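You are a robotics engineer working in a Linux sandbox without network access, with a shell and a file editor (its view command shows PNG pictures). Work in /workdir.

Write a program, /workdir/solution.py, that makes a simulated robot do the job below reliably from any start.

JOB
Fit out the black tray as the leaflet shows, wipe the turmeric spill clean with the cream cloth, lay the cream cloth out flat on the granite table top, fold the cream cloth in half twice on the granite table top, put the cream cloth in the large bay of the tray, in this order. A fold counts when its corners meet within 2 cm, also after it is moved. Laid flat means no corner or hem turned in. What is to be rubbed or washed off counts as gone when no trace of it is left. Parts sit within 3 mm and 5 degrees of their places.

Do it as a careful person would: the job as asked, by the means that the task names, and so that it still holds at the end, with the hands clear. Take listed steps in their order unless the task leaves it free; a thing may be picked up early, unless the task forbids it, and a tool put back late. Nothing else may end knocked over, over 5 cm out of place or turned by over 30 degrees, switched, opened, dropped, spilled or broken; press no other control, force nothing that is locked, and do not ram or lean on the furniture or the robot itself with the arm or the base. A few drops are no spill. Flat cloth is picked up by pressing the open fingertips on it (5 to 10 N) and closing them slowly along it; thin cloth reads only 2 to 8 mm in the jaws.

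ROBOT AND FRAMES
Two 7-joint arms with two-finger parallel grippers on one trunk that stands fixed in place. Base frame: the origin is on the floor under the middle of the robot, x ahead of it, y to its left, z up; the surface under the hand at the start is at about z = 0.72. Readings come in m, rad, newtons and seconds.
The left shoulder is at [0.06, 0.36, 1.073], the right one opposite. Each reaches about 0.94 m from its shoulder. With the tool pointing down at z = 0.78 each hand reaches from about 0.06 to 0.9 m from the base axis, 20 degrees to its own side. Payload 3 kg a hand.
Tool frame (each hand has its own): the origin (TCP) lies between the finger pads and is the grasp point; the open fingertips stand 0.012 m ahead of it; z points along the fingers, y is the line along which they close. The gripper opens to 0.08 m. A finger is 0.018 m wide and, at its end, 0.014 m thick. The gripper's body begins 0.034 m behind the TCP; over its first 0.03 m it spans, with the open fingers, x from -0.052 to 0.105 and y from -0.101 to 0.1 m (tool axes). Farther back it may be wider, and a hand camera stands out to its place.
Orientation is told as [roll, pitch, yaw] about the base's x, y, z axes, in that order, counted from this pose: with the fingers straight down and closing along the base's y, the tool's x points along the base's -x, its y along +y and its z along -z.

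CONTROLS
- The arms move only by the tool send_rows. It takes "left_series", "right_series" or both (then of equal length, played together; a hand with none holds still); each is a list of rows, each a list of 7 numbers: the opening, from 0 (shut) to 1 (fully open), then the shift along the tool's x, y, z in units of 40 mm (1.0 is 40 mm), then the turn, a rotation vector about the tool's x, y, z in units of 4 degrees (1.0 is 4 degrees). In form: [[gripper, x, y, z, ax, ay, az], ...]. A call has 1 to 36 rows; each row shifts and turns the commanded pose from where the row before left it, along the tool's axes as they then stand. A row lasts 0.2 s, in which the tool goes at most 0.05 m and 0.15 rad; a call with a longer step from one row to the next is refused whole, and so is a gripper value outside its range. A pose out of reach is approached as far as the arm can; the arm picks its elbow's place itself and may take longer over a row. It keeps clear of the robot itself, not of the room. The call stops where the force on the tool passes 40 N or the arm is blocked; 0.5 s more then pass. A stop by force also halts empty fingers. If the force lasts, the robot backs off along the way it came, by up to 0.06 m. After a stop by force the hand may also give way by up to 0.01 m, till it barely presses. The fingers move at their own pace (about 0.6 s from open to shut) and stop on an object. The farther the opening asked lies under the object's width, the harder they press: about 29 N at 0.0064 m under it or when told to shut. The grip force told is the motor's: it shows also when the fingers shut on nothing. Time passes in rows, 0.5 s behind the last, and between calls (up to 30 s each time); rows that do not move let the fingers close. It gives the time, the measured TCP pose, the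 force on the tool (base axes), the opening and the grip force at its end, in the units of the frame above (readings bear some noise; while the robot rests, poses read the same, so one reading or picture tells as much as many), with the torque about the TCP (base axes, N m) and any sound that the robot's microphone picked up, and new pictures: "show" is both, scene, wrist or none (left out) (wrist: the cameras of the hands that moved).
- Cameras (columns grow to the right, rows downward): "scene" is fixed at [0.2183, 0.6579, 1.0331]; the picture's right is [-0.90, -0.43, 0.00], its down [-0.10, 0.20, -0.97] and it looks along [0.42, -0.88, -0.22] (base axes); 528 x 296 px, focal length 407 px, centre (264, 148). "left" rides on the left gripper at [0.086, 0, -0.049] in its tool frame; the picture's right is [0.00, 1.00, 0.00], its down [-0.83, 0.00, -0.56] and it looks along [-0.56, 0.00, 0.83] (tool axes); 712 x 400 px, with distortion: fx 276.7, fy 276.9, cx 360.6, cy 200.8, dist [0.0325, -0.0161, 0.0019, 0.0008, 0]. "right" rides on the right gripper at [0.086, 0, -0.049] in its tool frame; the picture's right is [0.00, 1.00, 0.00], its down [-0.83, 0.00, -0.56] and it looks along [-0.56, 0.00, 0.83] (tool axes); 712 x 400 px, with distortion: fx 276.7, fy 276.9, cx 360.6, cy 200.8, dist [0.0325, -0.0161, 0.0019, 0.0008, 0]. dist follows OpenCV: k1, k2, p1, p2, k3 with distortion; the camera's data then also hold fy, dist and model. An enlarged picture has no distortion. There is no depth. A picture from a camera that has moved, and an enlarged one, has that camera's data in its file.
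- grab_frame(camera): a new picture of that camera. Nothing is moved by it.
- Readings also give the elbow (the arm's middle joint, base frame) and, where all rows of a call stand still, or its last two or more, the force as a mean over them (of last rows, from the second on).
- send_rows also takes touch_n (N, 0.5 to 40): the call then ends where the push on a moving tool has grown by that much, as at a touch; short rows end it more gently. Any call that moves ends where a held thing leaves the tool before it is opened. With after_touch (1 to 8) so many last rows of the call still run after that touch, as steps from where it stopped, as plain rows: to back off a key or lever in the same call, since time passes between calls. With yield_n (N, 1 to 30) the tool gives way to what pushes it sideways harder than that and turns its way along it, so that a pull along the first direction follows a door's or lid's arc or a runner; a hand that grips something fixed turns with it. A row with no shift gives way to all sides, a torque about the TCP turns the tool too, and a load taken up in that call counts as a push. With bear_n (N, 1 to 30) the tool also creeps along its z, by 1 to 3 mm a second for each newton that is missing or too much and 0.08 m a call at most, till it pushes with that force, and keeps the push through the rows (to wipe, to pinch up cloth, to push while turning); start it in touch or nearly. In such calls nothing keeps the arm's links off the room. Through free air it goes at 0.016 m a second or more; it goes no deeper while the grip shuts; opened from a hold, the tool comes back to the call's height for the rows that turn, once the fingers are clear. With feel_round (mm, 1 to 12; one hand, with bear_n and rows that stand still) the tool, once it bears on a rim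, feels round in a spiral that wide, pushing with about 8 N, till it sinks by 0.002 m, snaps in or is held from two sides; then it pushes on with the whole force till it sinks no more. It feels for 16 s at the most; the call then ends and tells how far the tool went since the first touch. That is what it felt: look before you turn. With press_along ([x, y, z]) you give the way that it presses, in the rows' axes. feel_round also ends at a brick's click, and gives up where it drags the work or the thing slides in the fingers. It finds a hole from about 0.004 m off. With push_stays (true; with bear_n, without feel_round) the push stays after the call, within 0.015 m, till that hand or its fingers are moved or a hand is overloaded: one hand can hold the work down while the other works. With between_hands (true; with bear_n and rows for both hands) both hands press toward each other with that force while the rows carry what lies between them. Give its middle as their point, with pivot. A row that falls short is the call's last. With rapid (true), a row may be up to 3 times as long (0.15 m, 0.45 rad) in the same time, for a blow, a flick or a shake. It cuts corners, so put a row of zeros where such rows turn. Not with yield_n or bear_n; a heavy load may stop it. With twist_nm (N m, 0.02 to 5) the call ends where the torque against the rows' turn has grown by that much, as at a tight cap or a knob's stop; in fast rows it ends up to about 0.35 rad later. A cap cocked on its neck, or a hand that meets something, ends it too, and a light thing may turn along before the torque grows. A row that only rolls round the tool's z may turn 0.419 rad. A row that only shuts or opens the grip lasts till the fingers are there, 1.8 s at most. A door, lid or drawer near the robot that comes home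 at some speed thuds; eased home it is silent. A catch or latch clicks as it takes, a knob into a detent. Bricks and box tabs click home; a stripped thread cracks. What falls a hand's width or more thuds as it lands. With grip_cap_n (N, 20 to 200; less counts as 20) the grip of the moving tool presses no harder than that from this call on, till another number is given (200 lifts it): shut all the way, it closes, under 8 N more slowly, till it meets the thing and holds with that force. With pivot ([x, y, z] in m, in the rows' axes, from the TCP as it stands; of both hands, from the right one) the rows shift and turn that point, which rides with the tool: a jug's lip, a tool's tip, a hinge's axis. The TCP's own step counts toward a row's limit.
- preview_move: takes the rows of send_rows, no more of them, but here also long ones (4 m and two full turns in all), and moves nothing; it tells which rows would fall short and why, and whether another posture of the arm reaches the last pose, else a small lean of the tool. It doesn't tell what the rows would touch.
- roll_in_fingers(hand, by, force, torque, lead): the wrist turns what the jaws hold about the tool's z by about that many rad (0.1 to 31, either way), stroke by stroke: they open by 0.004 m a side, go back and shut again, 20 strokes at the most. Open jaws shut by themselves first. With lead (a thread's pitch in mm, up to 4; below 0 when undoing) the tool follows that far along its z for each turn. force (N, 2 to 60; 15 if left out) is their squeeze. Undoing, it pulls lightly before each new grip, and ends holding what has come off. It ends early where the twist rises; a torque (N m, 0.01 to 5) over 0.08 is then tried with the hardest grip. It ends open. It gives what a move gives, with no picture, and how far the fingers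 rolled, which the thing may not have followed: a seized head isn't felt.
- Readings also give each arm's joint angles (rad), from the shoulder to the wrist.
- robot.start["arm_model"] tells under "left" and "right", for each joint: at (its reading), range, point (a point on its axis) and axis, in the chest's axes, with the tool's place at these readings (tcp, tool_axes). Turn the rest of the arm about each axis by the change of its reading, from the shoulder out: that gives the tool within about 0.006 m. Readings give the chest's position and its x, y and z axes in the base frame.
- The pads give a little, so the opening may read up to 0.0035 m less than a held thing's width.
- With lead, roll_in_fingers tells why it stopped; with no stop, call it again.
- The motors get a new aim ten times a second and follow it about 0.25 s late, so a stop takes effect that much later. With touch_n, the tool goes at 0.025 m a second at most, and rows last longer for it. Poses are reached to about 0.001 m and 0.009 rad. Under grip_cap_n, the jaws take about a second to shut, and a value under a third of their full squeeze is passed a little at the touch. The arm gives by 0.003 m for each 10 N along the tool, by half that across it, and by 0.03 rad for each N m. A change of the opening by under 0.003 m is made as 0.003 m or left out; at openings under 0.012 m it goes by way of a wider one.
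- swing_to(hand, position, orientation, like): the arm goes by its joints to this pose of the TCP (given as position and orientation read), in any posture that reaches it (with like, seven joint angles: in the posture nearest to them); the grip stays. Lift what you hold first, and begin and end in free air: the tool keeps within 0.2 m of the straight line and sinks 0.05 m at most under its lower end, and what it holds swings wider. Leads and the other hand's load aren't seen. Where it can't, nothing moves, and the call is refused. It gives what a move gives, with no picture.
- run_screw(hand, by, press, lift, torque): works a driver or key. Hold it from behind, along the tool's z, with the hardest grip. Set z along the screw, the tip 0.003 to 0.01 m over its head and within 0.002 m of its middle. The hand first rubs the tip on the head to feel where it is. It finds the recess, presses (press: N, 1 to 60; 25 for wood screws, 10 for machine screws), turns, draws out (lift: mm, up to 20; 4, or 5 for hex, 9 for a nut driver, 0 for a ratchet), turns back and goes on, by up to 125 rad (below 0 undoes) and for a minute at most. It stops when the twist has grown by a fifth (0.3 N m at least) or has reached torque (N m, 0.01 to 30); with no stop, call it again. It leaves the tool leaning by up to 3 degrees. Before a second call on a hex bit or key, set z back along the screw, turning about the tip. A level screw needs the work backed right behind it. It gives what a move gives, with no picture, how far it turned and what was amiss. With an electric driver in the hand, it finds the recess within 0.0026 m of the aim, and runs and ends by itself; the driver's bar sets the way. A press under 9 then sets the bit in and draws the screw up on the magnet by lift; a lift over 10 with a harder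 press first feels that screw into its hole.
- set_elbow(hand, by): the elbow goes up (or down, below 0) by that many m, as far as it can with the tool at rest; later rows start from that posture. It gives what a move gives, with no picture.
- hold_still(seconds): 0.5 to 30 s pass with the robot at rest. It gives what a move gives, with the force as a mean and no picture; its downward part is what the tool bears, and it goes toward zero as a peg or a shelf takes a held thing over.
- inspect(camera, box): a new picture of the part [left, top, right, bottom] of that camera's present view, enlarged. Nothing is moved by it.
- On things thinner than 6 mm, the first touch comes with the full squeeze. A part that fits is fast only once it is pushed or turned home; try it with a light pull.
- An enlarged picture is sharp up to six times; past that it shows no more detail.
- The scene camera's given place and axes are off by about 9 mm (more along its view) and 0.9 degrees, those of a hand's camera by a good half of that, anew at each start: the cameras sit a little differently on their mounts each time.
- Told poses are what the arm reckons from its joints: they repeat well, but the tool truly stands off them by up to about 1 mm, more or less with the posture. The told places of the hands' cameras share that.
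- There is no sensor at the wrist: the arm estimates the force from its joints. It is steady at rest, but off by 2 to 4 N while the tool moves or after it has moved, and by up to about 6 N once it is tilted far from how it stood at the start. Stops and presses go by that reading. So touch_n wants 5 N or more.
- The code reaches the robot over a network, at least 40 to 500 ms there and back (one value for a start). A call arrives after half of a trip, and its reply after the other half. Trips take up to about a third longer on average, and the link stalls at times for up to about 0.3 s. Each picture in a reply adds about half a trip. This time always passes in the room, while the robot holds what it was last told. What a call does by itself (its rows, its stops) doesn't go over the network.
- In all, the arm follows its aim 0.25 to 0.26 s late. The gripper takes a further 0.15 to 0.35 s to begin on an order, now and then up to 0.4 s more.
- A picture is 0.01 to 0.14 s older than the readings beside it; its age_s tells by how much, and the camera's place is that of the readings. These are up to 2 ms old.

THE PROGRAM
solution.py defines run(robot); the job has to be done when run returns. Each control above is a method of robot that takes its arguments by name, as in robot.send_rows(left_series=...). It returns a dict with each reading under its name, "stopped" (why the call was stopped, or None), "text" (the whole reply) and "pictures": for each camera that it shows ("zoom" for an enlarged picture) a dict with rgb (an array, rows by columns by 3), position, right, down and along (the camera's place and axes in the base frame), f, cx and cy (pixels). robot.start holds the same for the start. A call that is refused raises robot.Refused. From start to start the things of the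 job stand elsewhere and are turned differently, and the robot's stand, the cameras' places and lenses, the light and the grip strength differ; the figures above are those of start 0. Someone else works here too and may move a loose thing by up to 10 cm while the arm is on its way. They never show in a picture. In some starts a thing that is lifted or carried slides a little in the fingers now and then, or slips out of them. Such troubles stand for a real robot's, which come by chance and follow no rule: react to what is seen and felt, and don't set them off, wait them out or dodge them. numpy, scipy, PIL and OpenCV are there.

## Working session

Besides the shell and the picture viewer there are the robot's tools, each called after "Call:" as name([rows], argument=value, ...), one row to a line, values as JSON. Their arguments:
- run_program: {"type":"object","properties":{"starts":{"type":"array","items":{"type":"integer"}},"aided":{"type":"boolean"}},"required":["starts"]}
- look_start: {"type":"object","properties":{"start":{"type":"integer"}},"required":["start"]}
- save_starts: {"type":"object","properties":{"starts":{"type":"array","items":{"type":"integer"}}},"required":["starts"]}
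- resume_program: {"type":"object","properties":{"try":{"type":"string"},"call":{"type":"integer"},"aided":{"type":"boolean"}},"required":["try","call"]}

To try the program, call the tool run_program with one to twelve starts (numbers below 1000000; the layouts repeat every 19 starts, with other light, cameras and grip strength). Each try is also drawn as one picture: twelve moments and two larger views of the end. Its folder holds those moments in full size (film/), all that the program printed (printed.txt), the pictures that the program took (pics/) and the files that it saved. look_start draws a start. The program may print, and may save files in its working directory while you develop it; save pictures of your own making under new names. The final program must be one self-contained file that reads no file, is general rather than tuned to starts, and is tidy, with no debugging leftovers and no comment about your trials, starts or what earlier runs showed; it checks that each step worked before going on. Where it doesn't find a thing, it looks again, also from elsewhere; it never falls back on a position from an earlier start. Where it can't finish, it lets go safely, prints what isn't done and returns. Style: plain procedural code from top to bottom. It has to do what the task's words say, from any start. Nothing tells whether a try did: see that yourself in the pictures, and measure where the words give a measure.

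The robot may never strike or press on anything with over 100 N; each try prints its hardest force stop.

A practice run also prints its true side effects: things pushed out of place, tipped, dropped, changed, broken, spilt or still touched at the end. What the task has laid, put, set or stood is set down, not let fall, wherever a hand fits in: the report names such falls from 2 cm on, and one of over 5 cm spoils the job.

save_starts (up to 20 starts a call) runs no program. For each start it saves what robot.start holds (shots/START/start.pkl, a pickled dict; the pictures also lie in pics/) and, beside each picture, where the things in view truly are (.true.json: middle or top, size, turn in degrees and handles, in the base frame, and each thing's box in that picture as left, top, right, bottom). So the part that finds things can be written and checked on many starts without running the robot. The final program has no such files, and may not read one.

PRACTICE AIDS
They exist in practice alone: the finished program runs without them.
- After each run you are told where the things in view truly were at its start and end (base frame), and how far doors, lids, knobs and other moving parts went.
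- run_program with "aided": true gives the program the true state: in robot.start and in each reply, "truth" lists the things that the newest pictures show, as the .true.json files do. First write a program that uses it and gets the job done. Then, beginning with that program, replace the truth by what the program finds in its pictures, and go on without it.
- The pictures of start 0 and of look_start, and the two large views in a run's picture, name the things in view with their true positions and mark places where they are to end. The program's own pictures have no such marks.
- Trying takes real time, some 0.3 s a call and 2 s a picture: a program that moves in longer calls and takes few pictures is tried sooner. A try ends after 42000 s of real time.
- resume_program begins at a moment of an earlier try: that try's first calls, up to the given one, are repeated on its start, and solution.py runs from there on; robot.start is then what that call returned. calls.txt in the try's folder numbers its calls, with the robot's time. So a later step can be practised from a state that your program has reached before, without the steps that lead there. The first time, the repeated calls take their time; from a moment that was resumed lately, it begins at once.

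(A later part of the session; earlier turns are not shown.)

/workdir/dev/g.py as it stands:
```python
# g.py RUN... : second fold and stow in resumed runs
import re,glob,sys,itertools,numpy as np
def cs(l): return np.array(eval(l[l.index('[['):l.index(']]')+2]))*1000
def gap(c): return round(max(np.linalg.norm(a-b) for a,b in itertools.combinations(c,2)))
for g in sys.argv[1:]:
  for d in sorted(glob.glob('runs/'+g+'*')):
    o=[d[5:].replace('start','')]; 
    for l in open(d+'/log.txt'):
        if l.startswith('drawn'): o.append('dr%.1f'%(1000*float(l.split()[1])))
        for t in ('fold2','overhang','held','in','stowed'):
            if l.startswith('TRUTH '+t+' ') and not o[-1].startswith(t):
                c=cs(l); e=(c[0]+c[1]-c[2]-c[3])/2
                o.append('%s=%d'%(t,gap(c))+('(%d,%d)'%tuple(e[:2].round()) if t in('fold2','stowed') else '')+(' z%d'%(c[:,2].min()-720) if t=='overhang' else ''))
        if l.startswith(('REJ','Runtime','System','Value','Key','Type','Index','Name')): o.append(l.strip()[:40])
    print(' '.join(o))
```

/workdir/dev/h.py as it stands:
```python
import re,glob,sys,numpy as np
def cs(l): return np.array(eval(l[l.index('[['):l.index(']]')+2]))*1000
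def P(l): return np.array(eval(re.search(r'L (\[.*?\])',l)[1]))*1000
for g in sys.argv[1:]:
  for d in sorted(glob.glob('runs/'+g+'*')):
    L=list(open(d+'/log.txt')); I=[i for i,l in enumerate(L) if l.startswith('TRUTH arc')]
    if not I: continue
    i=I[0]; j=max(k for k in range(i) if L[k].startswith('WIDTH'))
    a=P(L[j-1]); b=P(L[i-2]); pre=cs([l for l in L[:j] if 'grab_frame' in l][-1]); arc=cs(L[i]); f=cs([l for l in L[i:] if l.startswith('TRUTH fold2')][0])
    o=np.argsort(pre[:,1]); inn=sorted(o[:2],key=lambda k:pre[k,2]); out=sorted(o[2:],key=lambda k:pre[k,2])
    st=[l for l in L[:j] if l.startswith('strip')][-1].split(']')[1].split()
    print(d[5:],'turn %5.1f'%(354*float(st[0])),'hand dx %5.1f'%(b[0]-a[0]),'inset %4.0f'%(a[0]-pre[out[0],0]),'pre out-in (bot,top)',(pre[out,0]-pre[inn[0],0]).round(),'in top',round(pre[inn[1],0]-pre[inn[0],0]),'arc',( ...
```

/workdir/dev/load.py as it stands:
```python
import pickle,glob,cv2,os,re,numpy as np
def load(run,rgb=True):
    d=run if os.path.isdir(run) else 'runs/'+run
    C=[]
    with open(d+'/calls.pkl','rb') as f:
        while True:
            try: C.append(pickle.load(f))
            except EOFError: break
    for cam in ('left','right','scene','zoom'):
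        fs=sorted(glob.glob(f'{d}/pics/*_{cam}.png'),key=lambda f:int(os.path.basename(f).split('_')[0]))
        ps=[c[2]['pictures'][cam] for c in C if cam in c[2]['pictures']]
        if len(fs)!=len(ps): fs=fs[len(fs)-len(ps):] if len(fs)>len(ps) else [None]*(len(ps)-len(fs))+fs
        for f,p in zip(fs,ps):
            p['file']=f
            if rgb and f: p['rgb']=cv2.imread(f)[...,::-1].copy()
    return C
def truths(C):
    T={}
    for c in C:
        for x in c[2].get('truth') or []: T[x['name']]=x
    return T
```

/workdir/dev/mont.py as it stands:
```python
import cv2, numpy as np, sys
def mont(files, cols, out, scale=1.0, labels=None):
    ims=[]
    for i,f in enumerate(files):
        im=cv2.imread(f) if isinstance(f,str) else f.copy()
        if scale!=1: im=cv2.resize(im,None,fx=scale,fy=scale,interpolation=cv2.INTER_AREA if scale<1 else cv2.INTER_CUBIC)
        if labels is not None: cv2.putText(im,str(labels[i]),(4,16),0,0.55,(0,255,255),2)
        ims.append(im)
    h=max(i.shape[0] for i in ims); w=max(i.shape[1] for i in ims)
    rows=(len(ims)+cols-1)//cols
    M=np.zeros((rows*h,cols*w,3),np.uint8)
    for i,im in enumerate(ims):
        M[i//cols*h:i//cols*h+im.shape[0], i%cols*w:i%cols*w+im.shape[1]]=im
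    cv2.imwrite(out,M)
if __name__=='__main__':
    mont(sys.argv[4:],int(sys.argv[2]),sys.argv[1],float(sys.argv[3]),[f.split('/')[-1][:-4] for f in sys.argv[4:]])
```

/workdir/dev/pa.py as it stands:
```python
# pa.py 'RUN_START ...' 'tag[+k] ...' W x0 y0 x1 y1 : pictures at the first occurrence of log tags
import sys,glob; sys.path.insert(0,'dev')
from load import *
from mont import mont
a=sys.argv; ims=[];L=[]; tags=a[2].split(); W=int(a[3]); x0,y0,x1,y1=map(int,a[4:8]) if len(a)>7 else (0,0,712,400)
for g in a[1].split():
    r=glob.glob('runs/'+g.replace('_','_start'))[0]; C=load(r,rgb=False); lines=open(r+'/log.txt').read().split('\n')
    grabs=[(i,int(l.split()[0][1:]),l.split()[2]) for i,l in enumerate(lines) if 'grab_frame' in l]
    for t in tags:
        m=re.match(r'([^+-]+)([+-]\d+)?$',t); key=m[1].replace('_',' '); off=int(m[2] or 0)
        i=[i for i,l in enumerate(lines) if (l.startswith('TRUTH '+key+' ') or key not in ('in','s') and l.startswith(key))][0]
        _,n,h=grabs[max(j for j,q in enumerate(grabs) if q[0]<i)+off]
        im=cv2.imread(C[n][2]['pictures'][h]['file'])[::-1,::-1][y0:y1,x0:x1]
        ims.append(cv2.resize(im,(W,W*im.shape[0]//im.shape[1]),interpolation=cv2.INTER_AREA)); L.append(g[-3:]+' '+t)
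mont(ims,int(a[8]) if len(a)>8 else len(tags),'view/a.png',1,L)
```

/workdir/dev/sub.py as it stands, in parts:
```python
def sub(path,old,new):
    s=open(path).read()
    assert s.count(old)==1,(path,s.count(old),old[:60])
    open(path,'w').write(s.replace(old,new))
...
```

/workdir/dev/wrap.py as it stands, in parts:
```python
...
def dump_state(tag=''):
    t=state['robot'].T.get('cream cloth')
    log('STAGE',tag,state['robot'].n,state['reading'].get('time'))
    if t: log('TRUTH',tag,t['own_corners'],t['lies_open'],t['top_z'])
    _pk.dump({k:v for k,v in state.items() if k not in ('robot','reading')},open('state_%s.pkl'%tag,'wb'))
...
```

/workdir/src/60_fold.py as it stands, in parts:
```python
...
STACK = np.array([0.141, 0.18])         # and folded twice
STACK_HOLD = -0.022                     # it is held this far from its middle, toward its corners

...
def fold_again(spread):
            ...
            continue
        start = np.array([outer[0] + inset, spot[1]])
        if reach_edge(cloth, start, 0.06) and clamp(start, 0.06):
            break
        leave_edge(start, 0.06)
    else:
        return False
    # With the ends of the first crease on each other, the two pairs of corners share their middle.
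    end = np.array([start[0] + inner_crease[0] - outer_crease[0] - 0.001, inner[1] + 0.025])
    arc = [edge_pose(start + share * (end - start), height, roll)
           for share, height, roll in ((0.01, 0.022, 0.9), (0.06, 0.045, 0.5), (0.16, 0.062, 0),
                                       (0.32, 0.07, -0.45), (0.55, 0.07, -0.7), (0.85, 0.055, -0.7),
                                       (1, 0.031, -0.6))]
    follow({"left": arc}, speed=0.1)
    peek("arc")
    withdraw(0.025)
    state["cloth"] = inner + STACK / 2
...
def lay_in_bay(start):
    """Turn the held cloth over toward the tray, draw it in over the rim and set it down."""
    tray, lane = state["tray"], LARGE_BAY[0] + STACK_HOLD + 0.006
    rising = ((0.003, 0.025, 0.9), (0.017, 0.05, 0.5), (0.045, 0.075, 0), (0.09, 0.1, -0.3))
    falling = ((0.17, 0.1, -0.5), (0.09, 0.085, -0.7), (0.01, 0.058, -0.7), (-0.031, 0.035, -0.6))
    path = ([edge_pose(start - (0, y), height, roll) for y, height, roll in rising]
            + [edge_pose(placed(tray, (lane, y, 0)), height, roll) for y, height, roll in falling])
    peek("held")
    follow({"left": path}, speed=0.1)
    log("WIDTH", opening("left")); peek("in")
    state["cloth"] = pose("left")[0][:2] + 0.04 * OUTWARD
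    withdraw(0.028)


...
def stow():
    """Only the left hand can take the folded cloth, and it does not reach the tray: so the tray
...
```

Call:
run_program(starts=[540,541,542,543,544,545,546,547,548,549,550,551], aided=true)

```text
start 540: the program ran to its end; ended at 474 s after 273 calls; force stops 0; side effects: none; picture: runs/141_start540/film.png
truly, at the start (base frame, m): yellow rack middle [0.683, -0.105, 0.734], turned -8.0 degrees; white soap tub middle [0.539, -0.117, 0.742], turned -111.0 degrees; green scourer middle [0.669, 0.026, 0.73], turned -128.0 degrees; cream cloth middle [0.625, 0.265, 0.725], its own corners [[0.62, 0.299, 0.725], [0.47, 0.128, 0.724], [0.548, 0.269, 0.722], [0.784, 0.399, 0.721]], 57% lying open; turmeric spill middle [0.59, -0.05, 0.72], turned -90.0 degrees; granite table top top [0.65, -0.05, 0.72], turned -90.0 degrees; large bay of the tray top [0.602, -0.385, 0.724], turned -90.0 degrees; black tray middle [0.645, -0.385, 0.733], turned -90.0 degrees
truly, at the end (base frame, m): yellow rack middle [0.758, -0.349, 0.738], turned 90.0 degrees; white soap tub middle [0.757, -0.45, 0.746], turned -98.0 degrees; green scourer middle [0.758, -0.349, 0.762], turned -90.0 degrees; cream cloth middle [0.603, -0.383, 0.729], its own corners [[0.519, -0.449, 0.73], [0.519, -0.45, 0.728], [0.52, -0.448, 0.726], [0.526, -0.452, 0.725]], 26% lying open; granite table top top [0.65, -0.05, 0.72], turned -90.0 degrees; large bay of the tray top [0.6, -0.386, 0.724], turned -90.0 degrees; black tray middle [0.643, -0.386, 0.733], turned -90.0 degrees
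The job is done.

start 541: the program ran to its end; ended at 497 s after 283 calls; force stops 0; side effects: none; picture: runs/141_start541/film.png
truly, at the start (base frame, m): yellow rack middle [0.764, -0.051, 0.734], turned -150.0 degrees; white soap tub middle [0.719, 0.069, 0.742], turned -18.0 degrees; green scourer middle [0.646, -0.054, 0.73], turned 107.0 degrees; cream cloth middle [0.594, 0.333, 0.725], its own corners [[0.589, 0.366, 0.725], [0.445, 0.19, 0.724], [0.517, 0.333, 0.722], [0.747, 0.475, 0.721]], 57% lying open; turmeric spill middle [0.59, 0.0, 0.72], turned -90.0 degrees; granite table top top [0.65, 0.0, 0.72], turned -90.0 degrees; large bay of the tray top [0.603, -0.335, 0.724], turned -90.0 degrees; black tray middle [0.645, -0.335, 0.733], turned -90.0 degrees
truly, at the end (base frame, m): yellow rack middle [0.757, -0.3, 0.738], turned -90.0 degrees; white soap tub middle [0.757, -0.401, 0.746], turned 58.0 degrees; green scourer middle [0.757, -0.3, 0.762], turned 89.0 degrees; cream cloth middle [0.601, -0.338, 0.729], its own corners [[0.514, -0.4, 0.729], [0.514, -0.398, 0.728], [0.516, -0.404, 0.727], [0.522, -0.405, 0.725]], 26% lying open; granite table top top [0.65, 0.0, 0.72], turned -90.0 degrees; large bay of the tray top [0.599, -0.336, 0.724], turned -91.0 degrees; black tray middle [0.641, -0.336, 0.733], turned -91.0 degrees
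The job is done.

start 542: the program ran to its end; ended at 510 s after 282 calls; force stops 0; side effects: none; picture: runs/141_start542/film.png
truly, at the start (base frame, m): yellow rack middle [0.644, -0.091, 0.734], turned 133.0 degrees; white soap tub middle [0.616, 0.062, 0.742], turned -44.0 degrees; green scourer middle [0.769, 0.146, 0.73], turned 97.0 degrees; cream cloth middle [0.653, 0.419, 0.725], its own corners [[0.667, 0.45, 0.725], [0.451, 0.379, 0.724], [0.588, 0.46, 0.722], [0.858, 0.459, 0.721]], 57% lying open; turmeric spill middle [0.64, 0.05, 0.72], turned -90.0 degrees; granite table top top [0.7, 0.05, 0.72], turned -90.0 degrees; large bay of the tray top [0.653, -0.285, 0.724], turned -90.0 degrees; black tray middle [0.695, -0.285, 0.733], turned -90.0 degrees
truly, at the end (base frame, m): yellow rack middle [0.809, -0.25, 0.738], turned 90.0 degrees; white soap tub middle [0.808, -0.35, 0.746], turned -28.0 degrees; green scourer middle [0.809, -0.25, 0.762], turned -90.0 degrees; cream cloth middle [0.652, -0.287, 0.729], its own corners [[0.567, -0.352, 0.729], [0.568, -0.35, 0.728], [0.57, -0.356, 0.727], [0.575, -0.359, 0.726]], 26% lying open; granite table top top [0.7, 0.05, 0.72], turned -90.0 degrees; large bay of the tray top [0.65, -0.286, 0.724], turned -90.0 degrees; black tray middle [0.693, -0.286, 0.733], turned -90.0 degrees
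The job is done.

start 543: the program ran to its end; ended at 509 s after 291 calls; force stops 1, the hardest at 54 N; side effects: none; picture: runs/141_start543/film.png
truly, at the start (base frame, m): yellow rack middle [0.655, -0.15, 0.734], turned -13.0 degrees; white soap tub middle [0.747, 0.047, 0.742], turned -155.0 degrees; green scourer middle [0.648, 0.036, 0.73], turned 119.0 degrees; cream cloth middle [0.581, 0.282, 0.725], its own corners [[0.576, 0.316, 0.725], [0.432, 0.141, 0.724], [0.504, 0.284, 0.722], [0.736, 0.422, 0.721]], 56% lying open; turmeric spill middle [0.59, 0.0, 0.72], turned -90.0 degrees; granite table top top [0.65, 0.0, 0.72], turned -90.0 degrees; large bay of the tray top [0.602, -0.335, 0.724], turned -90.0 degrees; black tray middle [0.645, -0.335, 0.733], turned -90.0 degrees
truly, at the end (base frame, m): yellow rack middle [0.759, -0.3, 0.738], turned 89.0 degrees; white soap tub middle [0.758, -0.401, 0.746], turned -115.0 degrees; green scourer middle [0.76, -0.3, 0.762], turned 90.0 degrees; cream cloth middle [0.605, -0.331, 0.729], its own corners [[0.529, -0.4, 0.729], [0.528, -0.403, 0.727], [0.524, -0.4, 0.727], [0.529, -0.402, 0.725]], 26% lying open; granite table top top [0.65, 0.0, 0.72], turned -90.0 degrees; large bay of the tray top [0.601, -0.335, 0.724], turned -91.0 degrees; black tray middle [0.643, -0.336, 0.733], turned -91.0 degrees
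The job is done.

start 544: the program ran to its end; ended at 562 s after 276 calls; force stops 0; side effects: none; picture: runs/141_start544/film.png
truly, at the start (base frame, m): yellow rack middle [0.523, 0.012, 0.734], turned 83.0 degrees; white soap tub middle [0.745, 0.041, 0.742], turned -77.0 degrees; green scourer middle [0.618, -0.127, 0.73], turned 161.0 degrees; cream cloth middle [0.638, 0.311, 0.725], its own corners [[0.637, 0.345, 0.725], [0.47, 0.191, 0.724], [0.562, 0.322, 0.722], [0.81, 0.428, 0.721]], 57% lying open; turmeric spill middle [0.59, -0.05, 0.72], turned -90.0 degrees; granite table top top [0.65, -0.05, 0.72], turned -90.0 degrees; large bay of the tray top [0.602, -0.385, 0.724], turned -90.0 degrees; black tray middle [0.645, -0.385, 0.733], turned -90.0 degrees; leaflet middle [0.892, -0.001, 0.853], turned -91.0 degrees
truly, at the end (base frame, m): yellow rack middle [0.762, -0.347, 0.738], turned 90.0 degrees; white soap tub middle [0.762, -0.447, 0.746], turned -45.0 degrees; green scourer middle [0.762, -0.348, 0.762], turned -91.0 degrees; cream cloth middle [0.607, -0.376, 0.729], its own corners [[0.528, -0.446, 0.735], [0.53, -0.447, 0.728], [0.529, -0.45, 0.726], [0.533, -0.453, 0.725]], 27% lying open; granite table top top [0.65, -0.05, 0.72], turned -90.0 degrees; large bay of the tray top [0.604, -0.385, 0.724], turned -90.0 degrees; black tray middle [0.646, -0.384, 0.733], turned -90.0 degrees
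The job is done.

start 545: the program ran to its end; ended at 496 s after 281 calls; force stops 0; side effects: none; picture: runs/141_start545/film.png
truly, at the start (base frame, m): yellow rack middle [0.587, 0.029, 0.734], turned -69.0 degrees; white soap tub middle [0.837, 0.151, 0.742], turned -99.0 degrees; green scourer middle [0.741, -0.135, 0.73], turned -85.0 degrees; cream cloth middle [0.656, 0.339, 0.725], its own corners [[0.664, 0.372, 0.725], [0.464, 0.264, 0.724], [0.585, 0.369, 0.722], [0.852, 0.411, 0.721]], 57% lying open; turmeric spill middle [0.64, 0.0, 0.72], turned -90.0 degrees; granite table top top [0.7, 0.0, 0.72], turned -90.0 degrees; large bay of the tray top [0.652, -0.335, 0.724], turned -90.0 degrees; black tray middle [0.695, -0.335, 0.733], turned -90.0 degrees
truly, at the end (base frame, m): yellow rack middle [0.81, -0.299, 0.738], turned -90.0 degrees; white soap tub middle [0.81, -0.399, 0.746], turned -39.0 degrees; green scourer middle [0.81, -0.3, 0.762], turned -91.0 degrees; cream cloth middle [0.652, -0.335, 0.729], its own corners [[0.567, -0.402, 0.733], [0.568, -0.399, 0.726], [0.574, -0.404, 0.725], [0.58, -0.405, 0.725]], 27% lying open; granite table top top [0.7, 0.0, 0.72], turned -90.0 degrees; large bay of the tray top [0.652, -0.334, 0.724], turned -90.0 degrees; black tray middle [0.694, -0.335, 0.733], turned -90.0 degrees
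The job is done.

start 546: the program ran to its end; ended at 547 s after 279 calls; force stops 0; side effects: none; picture: runs/141_start546/film.png
truly, at the start (base frame, m): yellow rack middle [0.742, -0.099, 0.734], turned -135.0 degrees; white soap tub middle [0.631, 0.007, 0.742], turned 142.0 degrees; green scourer middle [0.697, 0.139, 0.73], turned 46.0 degrees; cream cloth middle [0.621, 0.365, 0.725], its own corners [[0.616, 0.398, 0.725], [0.469, 0.225, 0.724], [0.544, 0.367, 0.722], [0.777, 0.502, 0.721]], 56% lying open; turmeric spill middle [0.59, 0.05, 0.72], turned -90.0 degrees; granite table top top [0.65, 0.05, 0.72], turned -90.0 degrees; large bay of the tray top [0.602, -0.285, 0.724], turned -90.0 degrees; black tray middle [0.645, -0.285, 0.733], turned -90.0 degrees; leaflet middle [0.916, 0.123, 0.853], turned -90.0 degrees
truly, at the end (base frame, m): yellow rack middle [0.756, -0.249, 0.738], turned -90.0 degrees; white soap tub middle [0.755, -0.35, 0.746], turned 156.0 degrees; green scourer middle [0.756, -0.249, 0.762], turned -90.0 degrees; cream cloth middle [0.597, -0.285, 0.729], its own corners [[0.515, -0.355, 0.729], [0.513, -0.351, 0.728], [0.518, -0.354, 0.727], [0.523, -0.359, 0.726]], 27% lying open; granite table top top [0.65, 0.05, 0.72], turned -90.0 degrees; large bay of the tray top [0.597, -0.285, 0.724], turned -90.0 degrees; black tray middle [0.64, -0.285, 0.733], turned -90.0 degrees
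The job is done.

start 547: the program ran to its end; ended at 528 s after 294 calls; force stops 0; side effects: none; picture: runs/141_start547/film.png
truly, at the start (base frame, m): yellow rack middle [0.791, -0.035, 0.734], turned 85.0 degrees; white soap tub middle [0.738, 0.125, 0.742], turned -113.0 degrees; green scourer middle [0.633, -0.111, 0.73], turned 153.0 degrees; cream cloth middle [0.634, 0.313, 0.725], its own corners [[0.633, 0.348, 0.725], [0.47, 0.189, 0.724], [0.558, 0.323, 0.722], [0.803, 0.436, 0.721]], 57% lying open; turmeric spill middle [0.59, -0.05, 0.72], turned -90.0 degrees; granite table top top [0.65, -0.05, 0.72], turned -90.0 degrees; large bay of the tray top [0.602, -0.385, 0.724], turned -90.0 degrees; black tray middle [0.645, -0.385, 0.733], turned -90.0 degrees
truly, at the end (base frame, m): yellow rack middle [0.76, -0.351, 0.738], turned 89.0 degrees; white soap tub middle [0.758, -0.451, 0.746], turned -54.0 degrees; green scourer middle [0.759, -0.352, 0.762], turned 89.0 degrees; cream cloth middle [0.604, -0.389, 0.73], its own corners [[0.523, -0.452, 0.755], [0.522, -0.451, 0.746], [0.522, -0.451, 0.745], [0.551, -0.449, 0.725]], 27% lying open; granite table top top [0.65, -0.05, 0.72], turned -90.0 degrees; large bay of the tray top [0.601, -0.386, 0.724], turned -91.0 degrees; black tray middle [0.644, -0.387, 0.733], turned -91.0 degrees
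The job is done.

start 548: the program ran to its end; ended at 488 s after 277 calls; force stops 0; side effects: none; picture: runs/141_start548/film.png
truly, at the start (base frame, m): yellow rack middle [0.681, -0.094, 0.734], turned -116.0 degrees; white soap tub middle [0.694, 0.186, 0.742], turned -79.0 degrees; green scourer middle [0.617, 0.11, 0.73], turned 97.0 degrees; cream cloth middle [0.634, 0.366, 0.725], its own corners [[0.636, 0.4, 0.725], [0.462, 0.253, 0.724], [0.559, 0.381, 0.722], [0.812, 0.475, 0.721]], 56% lying open; turmeric spill middle [0.59, 0.05, 0.72], turned -90.0 degrees; granite table top top [0.65, 0.05, 0.72], turned -90.0 degrees; large bay of the tray top [0.602, -0.285, 0.724], turned -90.0 degrees; black tray middle [0.645, -0.285, 0.733], turned -90.0 degrees; leaflet middle [0.94, 0.049, 0.853], turned -90.0 degrees
truly, at the end (base frame, m): yellow rack middle [0.759, -0.249, 0.738], turned -90.0 degrees; white soap tub middle [0.759, -0.349, 0.746], turned -4.0 degrees; green scourer middle [0.759, -0.249, 0.762], turned 90.0 degrees; cream cloth middle [0.602, -0.286, 0.729], its own corners [[0.518, -0.35, 0.729], [0.517, -0.348, 0.728], [0.521, -0.355, 0.727], [0.526, -0.358, 0.726]], 26% lying open; granite table top top [0.65, 0.05, 0.72], turned -90.0 degrees; large bay of the tray top [0.601, -0.284, 0.724], turned -90.0 degrees; black tray middle [0.643, -0.285, 0.733], turned -90.0 degrees
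The job is done.

start 549: the program ran to its end; ended at 492 s after 264 calls; force stops 0; side effects: none; picture: runs/141_start549/film.png
truly, at the start (base frame, m): yellow rack middle [0.64, -0.149, 0.734], turned -113.0 degrees; white soap tub middle [0.628, 0.026, 0.742], turned -90.0 degrees; green scourer middle [0.712, 0.002, 0.73], turned 104.0 degrees; cream cloth middle [0.606, 0.27, 0.725], its own corners [[0.609, 0.304, 0.725], [0.431, 0.162, 0.724], [0.531, 0.287, 0.722], [0.786, 0.375, 0.721]], 56% lying open; turmeric spill middle [0.59, -0.05, 0.72], turned -90.0 degrees; granite table top top [0.65, -0.05, 0.72], turned -90.0 degrees; large bay of the tray top [0.602, -0.385, 0.724], turned -90.0 degrees; black tray middle [0.645, -0.385, 0.733], turned -90.0 degrees; leaflet middle [0.895, -0.011, 0.853], turned -90.0 degrees
truly, at the end (base frame, m): yellow rack middle [0.759, -0.352, 0.738], turned -90.0 degrees; white soap tub middle [0.758, -0.452, 0.746], turned -77.0 degrees; green scourer middle [0.759, -0.351, 0.762], turned 89.0 degrees; cream cloth middle [0.604, -0.389, 0.729], its own corners [[0.524, -0.455, 0.729], [0.525, -0.457, 0.728], [0.522, -0.455, 0.727], [0.527, -0.459, 0.726]], 26% lying open; granite table top top [0.65, -0.05, 0.72], turned -90.0 degrees; large bay of the tray top [0.601, -0.387, 0.724], turned -90.0 degrees; black tray middle [0.643, -0.388, 0.733], turned -90.0 degrees
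The job is done.

start 550: the program ran to its end; ended at 600 s after 301 calls; force stops 0; side effects: none; picture: runs/141_start550/film.png
truly, at the start (base frame, m): yellow rack middle [0.69, -0.14, 0.734], turned -123.0 degrees; white soap tub middle [0.747, 0.043, 0.742], turned -96.0 degrees; green scourer middle [0.813, -0.139, 0.73], turned -1.0 degrees; cream cloth middle [0.659, 0.281, 0.725], its own corners [[0.667, 0.314, 0.725], [0.468, 0.203, 0.724], [0.588, 0.31, 0.722], [0.854, 0.356, 0.721]], 57% lying open; turmeric spill middle [0.64, -0.05, 0.72], turned -90.0 degrees; granite table top top [0.7, -0.05, 0.72], turned -90.0 degrees; large bay of the tray top [0.653, -0.385, 0.724], turned -90.0 degrees; black tray middle [0.695, -0.385, 0.733], turned -90.0 degrees
truly, at the end (base frame, m): yellow rack middle [0.81, -0.35, 0.738], turned -90.0 degrees; white soap tub middle [0.811, -0.45, 0.746], turned -21.0 degrees; green scourer middle [0.81, -0.351, 0.762], turned 90.0 degrees; cream cloth middle [0.652, -0.386, 0.729], its own corners [[0.568, -0.454, 0.732], [0.57, -0.457, 0.728], [0.573, -0.457, 0.726], [0.582, -0.459, 0.725]], 27% lying open; granite table top top [0.7, -0.05, 0.72], turned -90.0 degrees; large bay of the tray top [0.652, -0.387, 0.724], turned -90.0 degrees; black tray middle [0.694, -0.387, 0.733], turned -90.0 degrees
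The job is done.

start 551: the program ran to its end; ended at 558 s after 284 calls; force stops 0; side effects: none; picture: runs/141_start551/film.png
truly, at the start (base frame, m): yellow rack middle [0.742, -0.272, 0.734], turned -100.0 degrees; white soap tub middle [0.706, -0.069, 0.742], turned -57.0 degrees; green scourer middle [0.601, -0.287, 0.73], turned 88.0 degrees; cream cloth middle [0.582, 0.195, 0.725], its own corners [[0.594, 0.227, 0.725], [0.382, 0.143, 0.724], [0.515, 0.233, 0.722], [0.785, 0.244, 0.721]], 57% lying open; turmeric spill middle [0.59, -0.15, 0.72], turned -90.0 degrees; granite table top top [0.65, -0.15, 0.72], turned -90.0 degrees; large bay of the tray top [0.602, -0.485, 0.724], turned -90.0 degrees; black tray middle [0.645, -0.485, 0.733], turned -90.0 degrees
truly, at the end (base frame, m): yellow rack middle [0.76, -0.446, 0.738], turned -91.0 degrees; white soap tub middle [0.758, -0.547, 0.746], turned -14.0 degrees; green scourer middle [0.76, -0.446, 0.762], turned 89.0 degrees; cream cloth middle [0.602, -0.478, 0.729], its own corners [[0.517, -0.541, 0.736], [0.514, -0.541, 0.735], [0.518, -0.544, 0.725], [0.526, -0.546, 0.725]], 27% lying open; granite table top top [0.65, -0.15, 0.72], turned -90.0 degrees; large bay of the tray top [0.601, -0.479, 0.724], turned -92.0 degrees; black tray middle [0.643, -0.48, 0.733], turned -92.0 degrees
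The job is done.
```

```bash
cd /workdir; python3 dev/sm.py 141; python3 dev/g.py 141; python3 dev/h.py 141 | cut -c1-200
```

```text
540 | grasp4 st3 wipe1 | flat(5) q2 1.0 | L5,-1 R1,-2 =10 | f2=6 | END=9 | scr 0,0
541 | grasp4 st3 wipe1 | flat(6) q2 1.0 | L1,-1 R5,-1 =11 | f2=7 | END=11 | scr 0,0
542 | grasp4 st3 wipe1 | flat(5) q2 1.0 | L5,-3 R7,-2 =15 | f2=9 | END=12 | scr 0,0
543 | grasp5 st3 wipe1 | flat(5) q2 0.99 | L6,-1 R1,-3 =13 | f2=12 | END=6 | scr 1,0 | slip1 | force1
544 | grasp4 st3 wipe1 | flat(5) q2 1.0 | L2,0 R1,0 =7 | f2=7 | END=13 | scr 0,-1 | slip1
545 | grasp5 st3 wipe1 | flat(5) q2 0.99 | L2,-1 R5,1 =12 | f2=8 | END=16 | scr 0,-1 | slip1
546 | grasp4 st3 wipe1 | flat(5) q2 1.0 | L6,-2 R3,-2 =13 | f2=8 | END=13 | scr 0,0
547 | grasp5 st3 wipe1 | flat(5) q2 1.0 | L6,-1 R5,-1 =12 | f2=8 | END=41 | scr -1,-1 | slip1
548 | grasp4 st3 wipe1 | flat(5) q2 1.0 | L4,-3 R4,-2 =11 | f2=6 | END=14 | scr 0,0
549 | grasp4 st3 wipe1 | flat(5) q2 1.0 | L6,-2 R3,-2 =12 | f2=9 | END=6 | scr 0,1
550 | grasp5 st3 wipe2 | flat(5) q2 1.0 | L2,2 R0,2 =9 | f2=12 | END=16 | scr 0,-1
551 | grasp4 st4 wipe1 | flat(5) q2 1.0 | L1,1 R3,-2 =10 | f2=12 | END=16 | scr 0,0
141_540 fold2=6(-2,0) overhang=7 z-9 held=11 in=12 stowed=9(-4,0)
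141_541 fold2=7(-2,0) overhang=9 z-14 held=10 in=36 stowed=11(-5,6)
141_542 fold2=9(1,0) overhang=9 z-13 held=11 in=24 stowed=12(-5,6)
141_543 fold2=12(-6,6) overhang=13 z-10 held=10 in=31 stowed=6(2,0)
141_544 fold2=7(-4,2) overhang=10 z-12 held=8 in=25 stowed=13(-2,5)
141_545 fold2=8(0,-6) overhang=12 z-14 held=13 in=40 stowed=16(-10,4)
141_546 fold2=8(2,-2) overhang=8 z-15 held=16 in=23 stowed=13(-6,4)
141_547 fold2=8(-2,1) overhang=10 z-17 held=11 in=66 stowed=41(-14,-2)
141_548 fold2=6(2,-1) overhang=9 z-14 held=14 in=26 stowed=14(-6,8)
141_549 fold2=9(-4,5) overhang=11 z-12 held=12 in=30 stowed=6(0,1)
141_550 fold2=12(-2,-6) overhang=12 z-14 held=18 in=18 stowed=16(-8,2)
141_551 fold2=12(0,-5) overhang=13 z-17 held=18 in=31 stowed=16(-6,4)
141_start540 turn  -0.1 hand dx   3.1 inset   69 pre out-in (bot,top) [-5. -1.] in top 1 arc [6. 9.] fold2 [-1.  4.] -1
141_start541 turn   2.2 hand dx  -4.0 inset   65 pre out-in (bot,top) [7. 7.] in top 6 arc [8. 9.] fold2 [2. 5.] 4
141_start542 turn   3.0 hand dx  -4.2 inset   69 pre out-in (bot,top) [3. 9.] in top 7 arc [ 7. 10.] fold2 [-3.  4.] 3
141_start543 turn  -2.3 hand dx   9.8 inset   70 pre out-in (bot,top) [-8. -3.] in top 1 arc [ 7. 12.] fold2 [3. 7.] -1
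141_start544 turn  -4.5 hand dx   9.0 inset   65 pre out-in (bot,top) [-6. -4.] in top 1 arc [ 8. 12.] fold2 [3. 5.] 1
141_start545 turn   2.2 hand dx  -1.2 inset   65 pre out-in (bot,top) [1. 3.] in top 5 arc [4. 6.] fold2 [1. 1.] 3
141_start546 turn  -0.8 hand dx   4.6 inset   70 pre out-in (bot,top) [-6.  0.] in top 3 arc [5. 9.] fold2 [-3.  3.] 3
141_start547 turn   0.7 hand dx   4.7 inset   69 pre out-in (bot,top) [-3.  3.] in top 5 arc [ 8. 13.] fold2 [2. 7.] 4
141_start548 turn  -1.7 hand dx   0.7 inset   67 pre out-in (bot,top) [-2.  1.] in top 4 arc [3. 8.] fold2 [-3.  1.] 2
141_start549 turn   0.4 hand dx   3.4 inset   72 pre out-in (bot,top) [-5.  2.] in top 2 arc [ 5. 10.] fold2 [2. 5.] 0
141_start550 turn   1.4 hand dx   0.2 inset   65 pre out-in (bot,top) [-1.  1.] in top 0 arc [7. 9.] fold2 [-2.  3.] -2
141_start551 turn  -1.4 hand dx   3.4 inset   64 pre out-in (bot,top) [-3. -3.] in top -2 arc [4. 7.] fold2 [-2. -1.] -2
```

```bash
cd /workdir; grep -h '^TRUTH \(overhang\|held\|in \|stowed\)\|^stack\|^bay\|^spread\|^size' runs/141_start547/log.txt | cut -c1-150; sed -i "s/l.startswith((key,'TRUTH '+key+' '))/(l.startswith('TRUTH '+key+' ') or key not in ('in','s') and l.startswith(key))/" dev/pa.py; python3 dev/pa.py '141_547 141_540 141_545' 'held in bay+1' 420 0 0 712 400 3
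```

```text
size [-5. -5. -4.  3.]
spread 1 [11  3] 5.7 0.4 0.4
spread 2 [ 5 10] 5.6 0.36 0.37
size [ 4. -7.  3.  8.]
spread 2 [ 9 11] 7.1 0.36 0.37
stack [-0.0141 -0.2062] -1.562249443908505 0.14261017678987908
stack [-0.0205 -0.0829] 0.0 0.14261017678987908
stack [0.0024 0.0026] 0.0 0.14261017678987908
TRUTH overhang [[0.458, 0.656, 0.703], [0.457, 0.656, 0.71], [0.455, 0.653, 0.712], [0.458, 0.657, 0.712]] 0.26 0.74
TRUTH held [[0.461, 0.666, 0.72], [0.46, 0.662, 0.725], [0.459, 0.66, 0.726], [0.466, 0.665, 0.73]] 0.27 0.746
TRUTH in [[0.48, -0.052, 0.776], [0.482, -0.059, 0.762], [0.481, -0.06, 0.76], [0.522, -0.054, 0.725]] 0.24 0.779
bay -0.016707688719399608
size [ 0. -8.  2.  8.]
spread 1 [3 1] 1.6 0.36 0.37
bay -0.01723293034320368
size [ 0. -8.  1.  7.]
spread 1 [4 1] 2.1 0.37 0.37
TRUTH stowed [[0.523, -0.452, 0.755], [0.522, -0.451, 0.746], [0.522, -0.451, 0.745], [0.551, -0.449, 0.725]] 0.27 0.755
```

View /workdir/view/a.png

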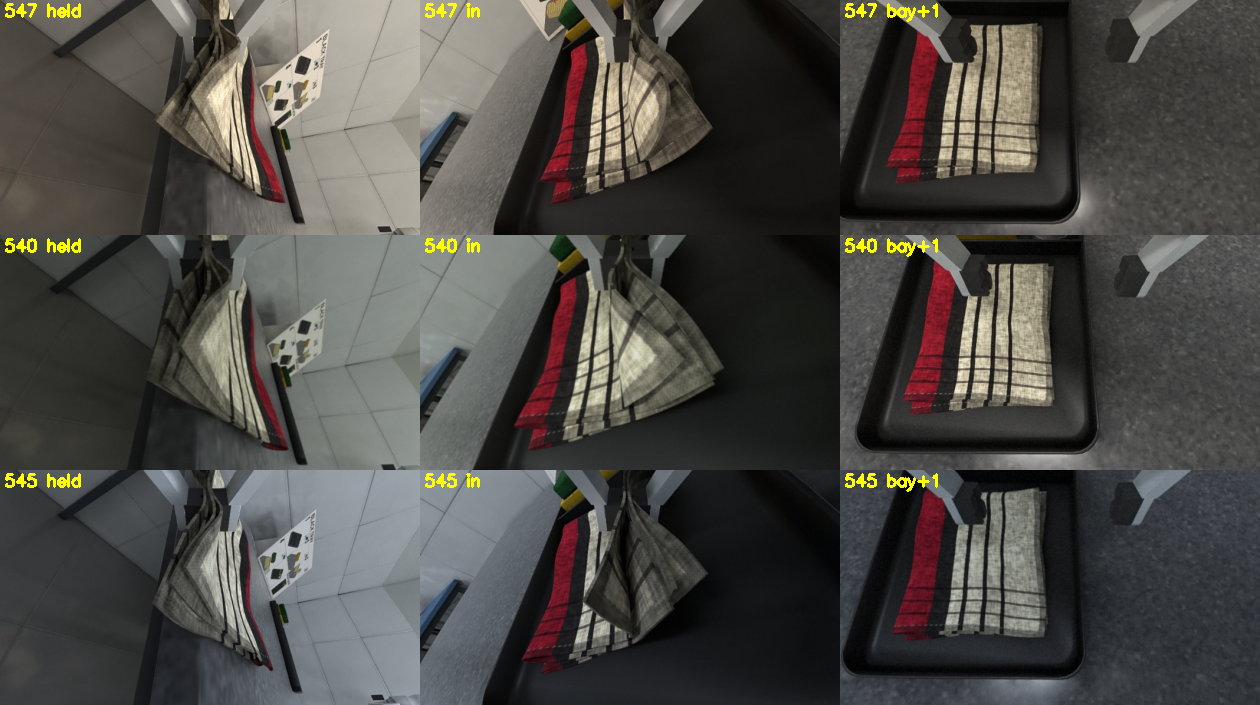

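```bash
cd /workdir; sed -i 's/^STACK_HOLD = -0.022 /STACK_HOLD = -0.042 /' src/60_fold.py; cat > /tmp/c.py <<'E'
stow()
dump_state('stowed')
E
python3 dev/res2.py '141_547:fold2 135_517:fold2 135_520:fold2 130_482:fold2 141_545:fold2 141_541:fold2' /tmp/c.py
```

```text
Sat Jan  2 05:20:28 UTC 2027
141_start547 call 223 t 411.0
135_start517 call 202 t 426.3
135_start520 call 191 t 345.0
130_start482 call 193 t 394.7
141_start545 call 209 t 369.9
141_start541 call 212 t 378.2
```

Call:
resume_program(try="141_start547", call=223, aided=true)

```text
start 547: the program ran to its end; ended at 528 s after 74 calls; force stops 0; side effects: none; picture: runs/142_start547/film.png
truly, at the start (base frame, m): yellow rack middle [0.791, -0.035, 0.734], turned 85.0 degrees; white soap tub middle [0.738, 0.125, 0.742], turned -113.0 degrees; green scourer middle [0.633, -0.111, 0.73], turned 153.0 degrees; cream cloth middle [0.634, 0.313, 0.725], its own corners [[0.633, 0.348, 0.725], [0.47, 0.189, 0.724], [0.558, 0.323, 0.722], [0.803, 0.436, 0.721]], 57% lying open; turmeric spill middle [0.59, -0.05, 0.72], turned -90.0 degrees; granite table top top [0.65, -0.05, 0.72], turned -90.0 degrees; large bay of the tray top [0.602, -0.385, 0.724], turned -90.0 degrees; black tray middle [0.645, -0.385, 0.733], turned -90.0 degrees
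truly, at the end (base frame, m): yellow rack middle [0.761, -0.351, 0.738], turned 90.0 degrees; white soap tub middle [0.76, -0.452, 0.746], turned -54.0 degrees; green scourer middle [0.76, -0.352, 0.762], turned 90.0 degrees; cream cloth middle [0.6, -0.376, 0.729], its own corners [[0.524, -0.449, 0.736], [0.523, -0.448, 0.729], [0.523, -0.448, 0.727], [0.527, -0.454, 0.726]], 27% lying open; granite table top top [0.65, -0.05, 0.72], turned -90.0 degrees; large bay of the tray top [0.603, -0.387, 0.724], turned -91.0 degrees; black tray middle [0.645, -0.387, 0.733], turned -91.0 degrees
```

Call:
resume_program(try="135_start517", call=202, aided=true)

```text
start 517: the program ran to its end; ended at 568 s after 71 calls; force stops 0; side effects: none; picture: runs/143_start517/film.png
truly, at the start (base frame, m): yellow rack middle [0.673, -0.198, 0.734], turned -48.0 degrees; white soap tub middle [0.771, -0.067, 0.742], turned 74.0 degrees; green scourer middle [0.572, -0.03, 0.73], turned 109.0 degrees; cream cloth middle [0.604, 0.242, 0.725], its own corners [[0.595, 0.276, 0.725], [0.472, 0.083, 0.724], [0.528, 0.234, 0.722], [0.74, 0.4, 0.721]], 56% lying open; turmeric spill middle [0.59, -0.1, 0.72], turned -90.0 degrees; granite table top top [0.65, -0.1, 0.72], turned -90.0 degrees; large bay of the tray top [0.602, -0.435, 0.724], turned -90.0 degrees; black tray middle [0.645, -0.435, 0.733], turned -90.0 degrees
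truly, at the end (base frame, m): yellow rack middle [0.76, -0.402, 0.738], turned -90.0 degrees; white soap tub middle [0.761, -0.501, 0.746], turned 103.0 degrees; green scourer middle [0.76, -0.401, 0.762], turned 91.0 degrees; cream cloth middle [0.6, -0.429, 0.73], its own corners [[0.531, -0.506, 0.734], [0.531, -0.507, 0.728], [0.526, -0.505, 0.728], [0.529, -0.507, 0.726]], 27% lying open; large bay of the tray top [0.602, -0.439, 0.724], turned -90.0 degrees; black tray middle [0.644, -0.439, 0.733], turned -90.0 degrees
```

Call:
resume_program(try="135_start520", call=191, aided=true)

```text
start 520: the program ran to its end; ended at 455 s after 69 calls; force stops 0; side effects: none; picture: runs/144_start520/film.png
truly, at the start (base frame, m): yellow rack middle [0.624, -0.198, 0.734], turned 25.0 degrees; white soap tub middle [0.537, -0.059, 0.742], turned -44.0 degrees; green scourer middle [0.724, -0.085, 0.73], turned -25.0 degrees; cream cloth middle [0.584, 0.253, 0.725], its own corners [[0.577, 0.286, 0.725], [0.443, 0.102, 0.724], [0.507, 0.249, 0.722], [0.728, 0.404, 0.721]], 57% lying open; turmeric spill middle [0.59, -0.05, 0.72], turned -90.0 degrees; granite table top top [0.65, -0.05, 0.72], turned -90.0 degrees; large bay of the tray top [0.602, -0.385, 0.724], turned -90.0 degrees; black tray middle [0.645, -0.385, 0.733], turned -90.0 degrees; leaflet middle [0.948, -0.038, 0.853], turned -86.0 degrees
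truly, at the end (base frame, m): yellow rack middle [0.76, -0.352, 0.738], turned 90.0 degrees; white soap tub middle [0.76, -0.452, 0.746], turned -29.0 degrees; green scourer middle [0.761, -0.352, 0.762], turned -90.0 degrees; cream cloth middle [0.6, -0.385, 0.729], its own corners [[0.519, -0.455, 0.731], [0.52, -0.454, 0.727], [0.522, -0.458, 0.726], [0.527, -0.459, 0.725]], 26% lying open; granite table top top [0.65, -0.05, 0.72], turned -90.0 degrees; large bay of the tray top [0.602, -0.387, 0.724], turned -90.0 degrees; black tray middle [0.644, -0.388, 0.733], turned -90.0 degrees
```

```bash
cd /workdir; python3 dev/g.py 142 143 144; grep -h '^TRUTH \(in \|stowed\)\|^bay\|^size' runs/14[234]*/log.txt | cut -c1-150; python3 dev/pa.py '142_547 143_517 144_520' 'held in bay+1' 420 0 0 712 400 3
```

```text
142_547 overhang=10 z-8 held=16 in=18 stowed=12(-2,2)
143_517 overhang=9 z-9 held=10 in=29 stowed=8(4,0)
144_520 overhang=8 z-12 held=15 in=28 stowed=11(-5,4)
TRUTH in [[0.476, -0.033, 0.776], [0.476, -0.044, 0.766], [0.475, -0.044, 0.763], [0.478, -0.048, 0.767]] 0.24 0.776
bay -0.00961635326488973
size [ 0. -8. -1.  3.]
bay -0.00464088377183644
size [ 1. -8.  2. -0.]
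TRUTH stowed [[0.524, -0.449, 0.736], [0.523, -0.448, 0.729], [0.523, -0.448, 0.727], [0.527, -0.454, 0.726]] 0.27 0.747
TRUTH in [[0.489, -0.053, 0.783], [0.481, -0.07, 0.77], [0.475, -0.07, 0.764], [0.478, -0.071, 0.766]] 0.24 0.783
bay -0.007218981587339399
size [  1. -12.  -3.   2.]
bay -0.0045538419429767135
size [  1. -14.   1.   1.]
TRUTH stowed [[0.531, -0.506, 0.734], [0.531, -0.507, 0.728], [0.526, -0.505, 0.728], [0.529, -0.507, 0.726]] 0.27 0.747
TRUTH in [[0.478, -0.032, 0.786], [0.474, -0.047, 0.773], [0.475, -0.052, 0.771], [0.48, -0.054, 0.769]] 0.24 0.786
bay -0.017469528370175166
size [-0. -7. -1.  7.]
bay -0.015840330027293084
size [-1. -9.  4.  5.]
TRUTH stowed [[0.519, -0.455, 0.731], [0.52, -0.454, 0.727], [0.522, -0.458, 0.726], [0.527, -0.459, 0.725]] 0.26 0.748
```

View /workdir/view/a.png

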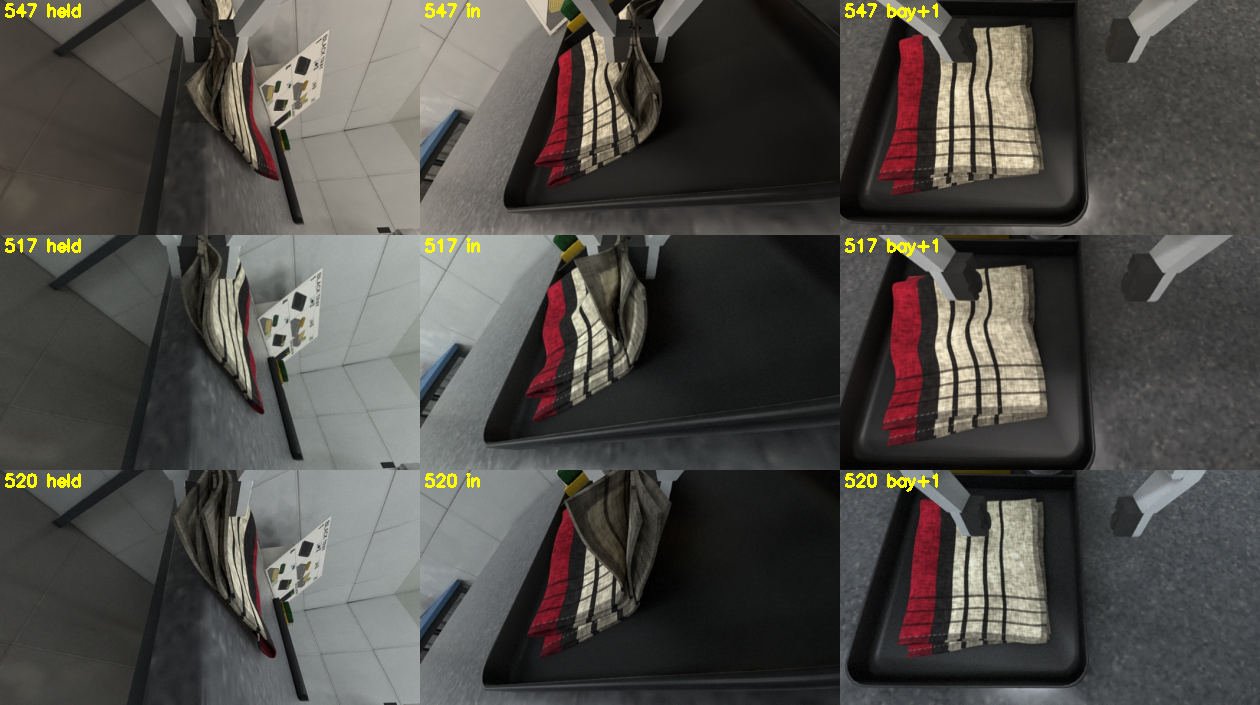

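```bash
cd /workdir; python3 - <<'E'
import sys; sys.path.insert(0,'dev')
from sub import *
f='src/60_fold.py'
sub(f,'STACK_HOLD = -0.042 ','STACK_HOLD = -0.038 ')
sub(f,'LARGE_BAY[0] + STACK_HOLD + 0.006','LARGE_BAY[0] + STACK_HOLD + 0.008')
sub(f,'(0.01, 0.058, -0.7), (-0.031, 0.035, -0.6))','(0.005, 0.058, -0.7), (-0.036, 0.035, -0.6))')
sub(f,'inner_crease[0] - outer_crease[0] - 0.001, inner[1] + 0.025]','inner_crease[0] - outer_crease[0], inner[1] + 0.024]')
E
dev/build.sh
```

```text
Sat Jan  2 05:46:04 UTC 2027
```

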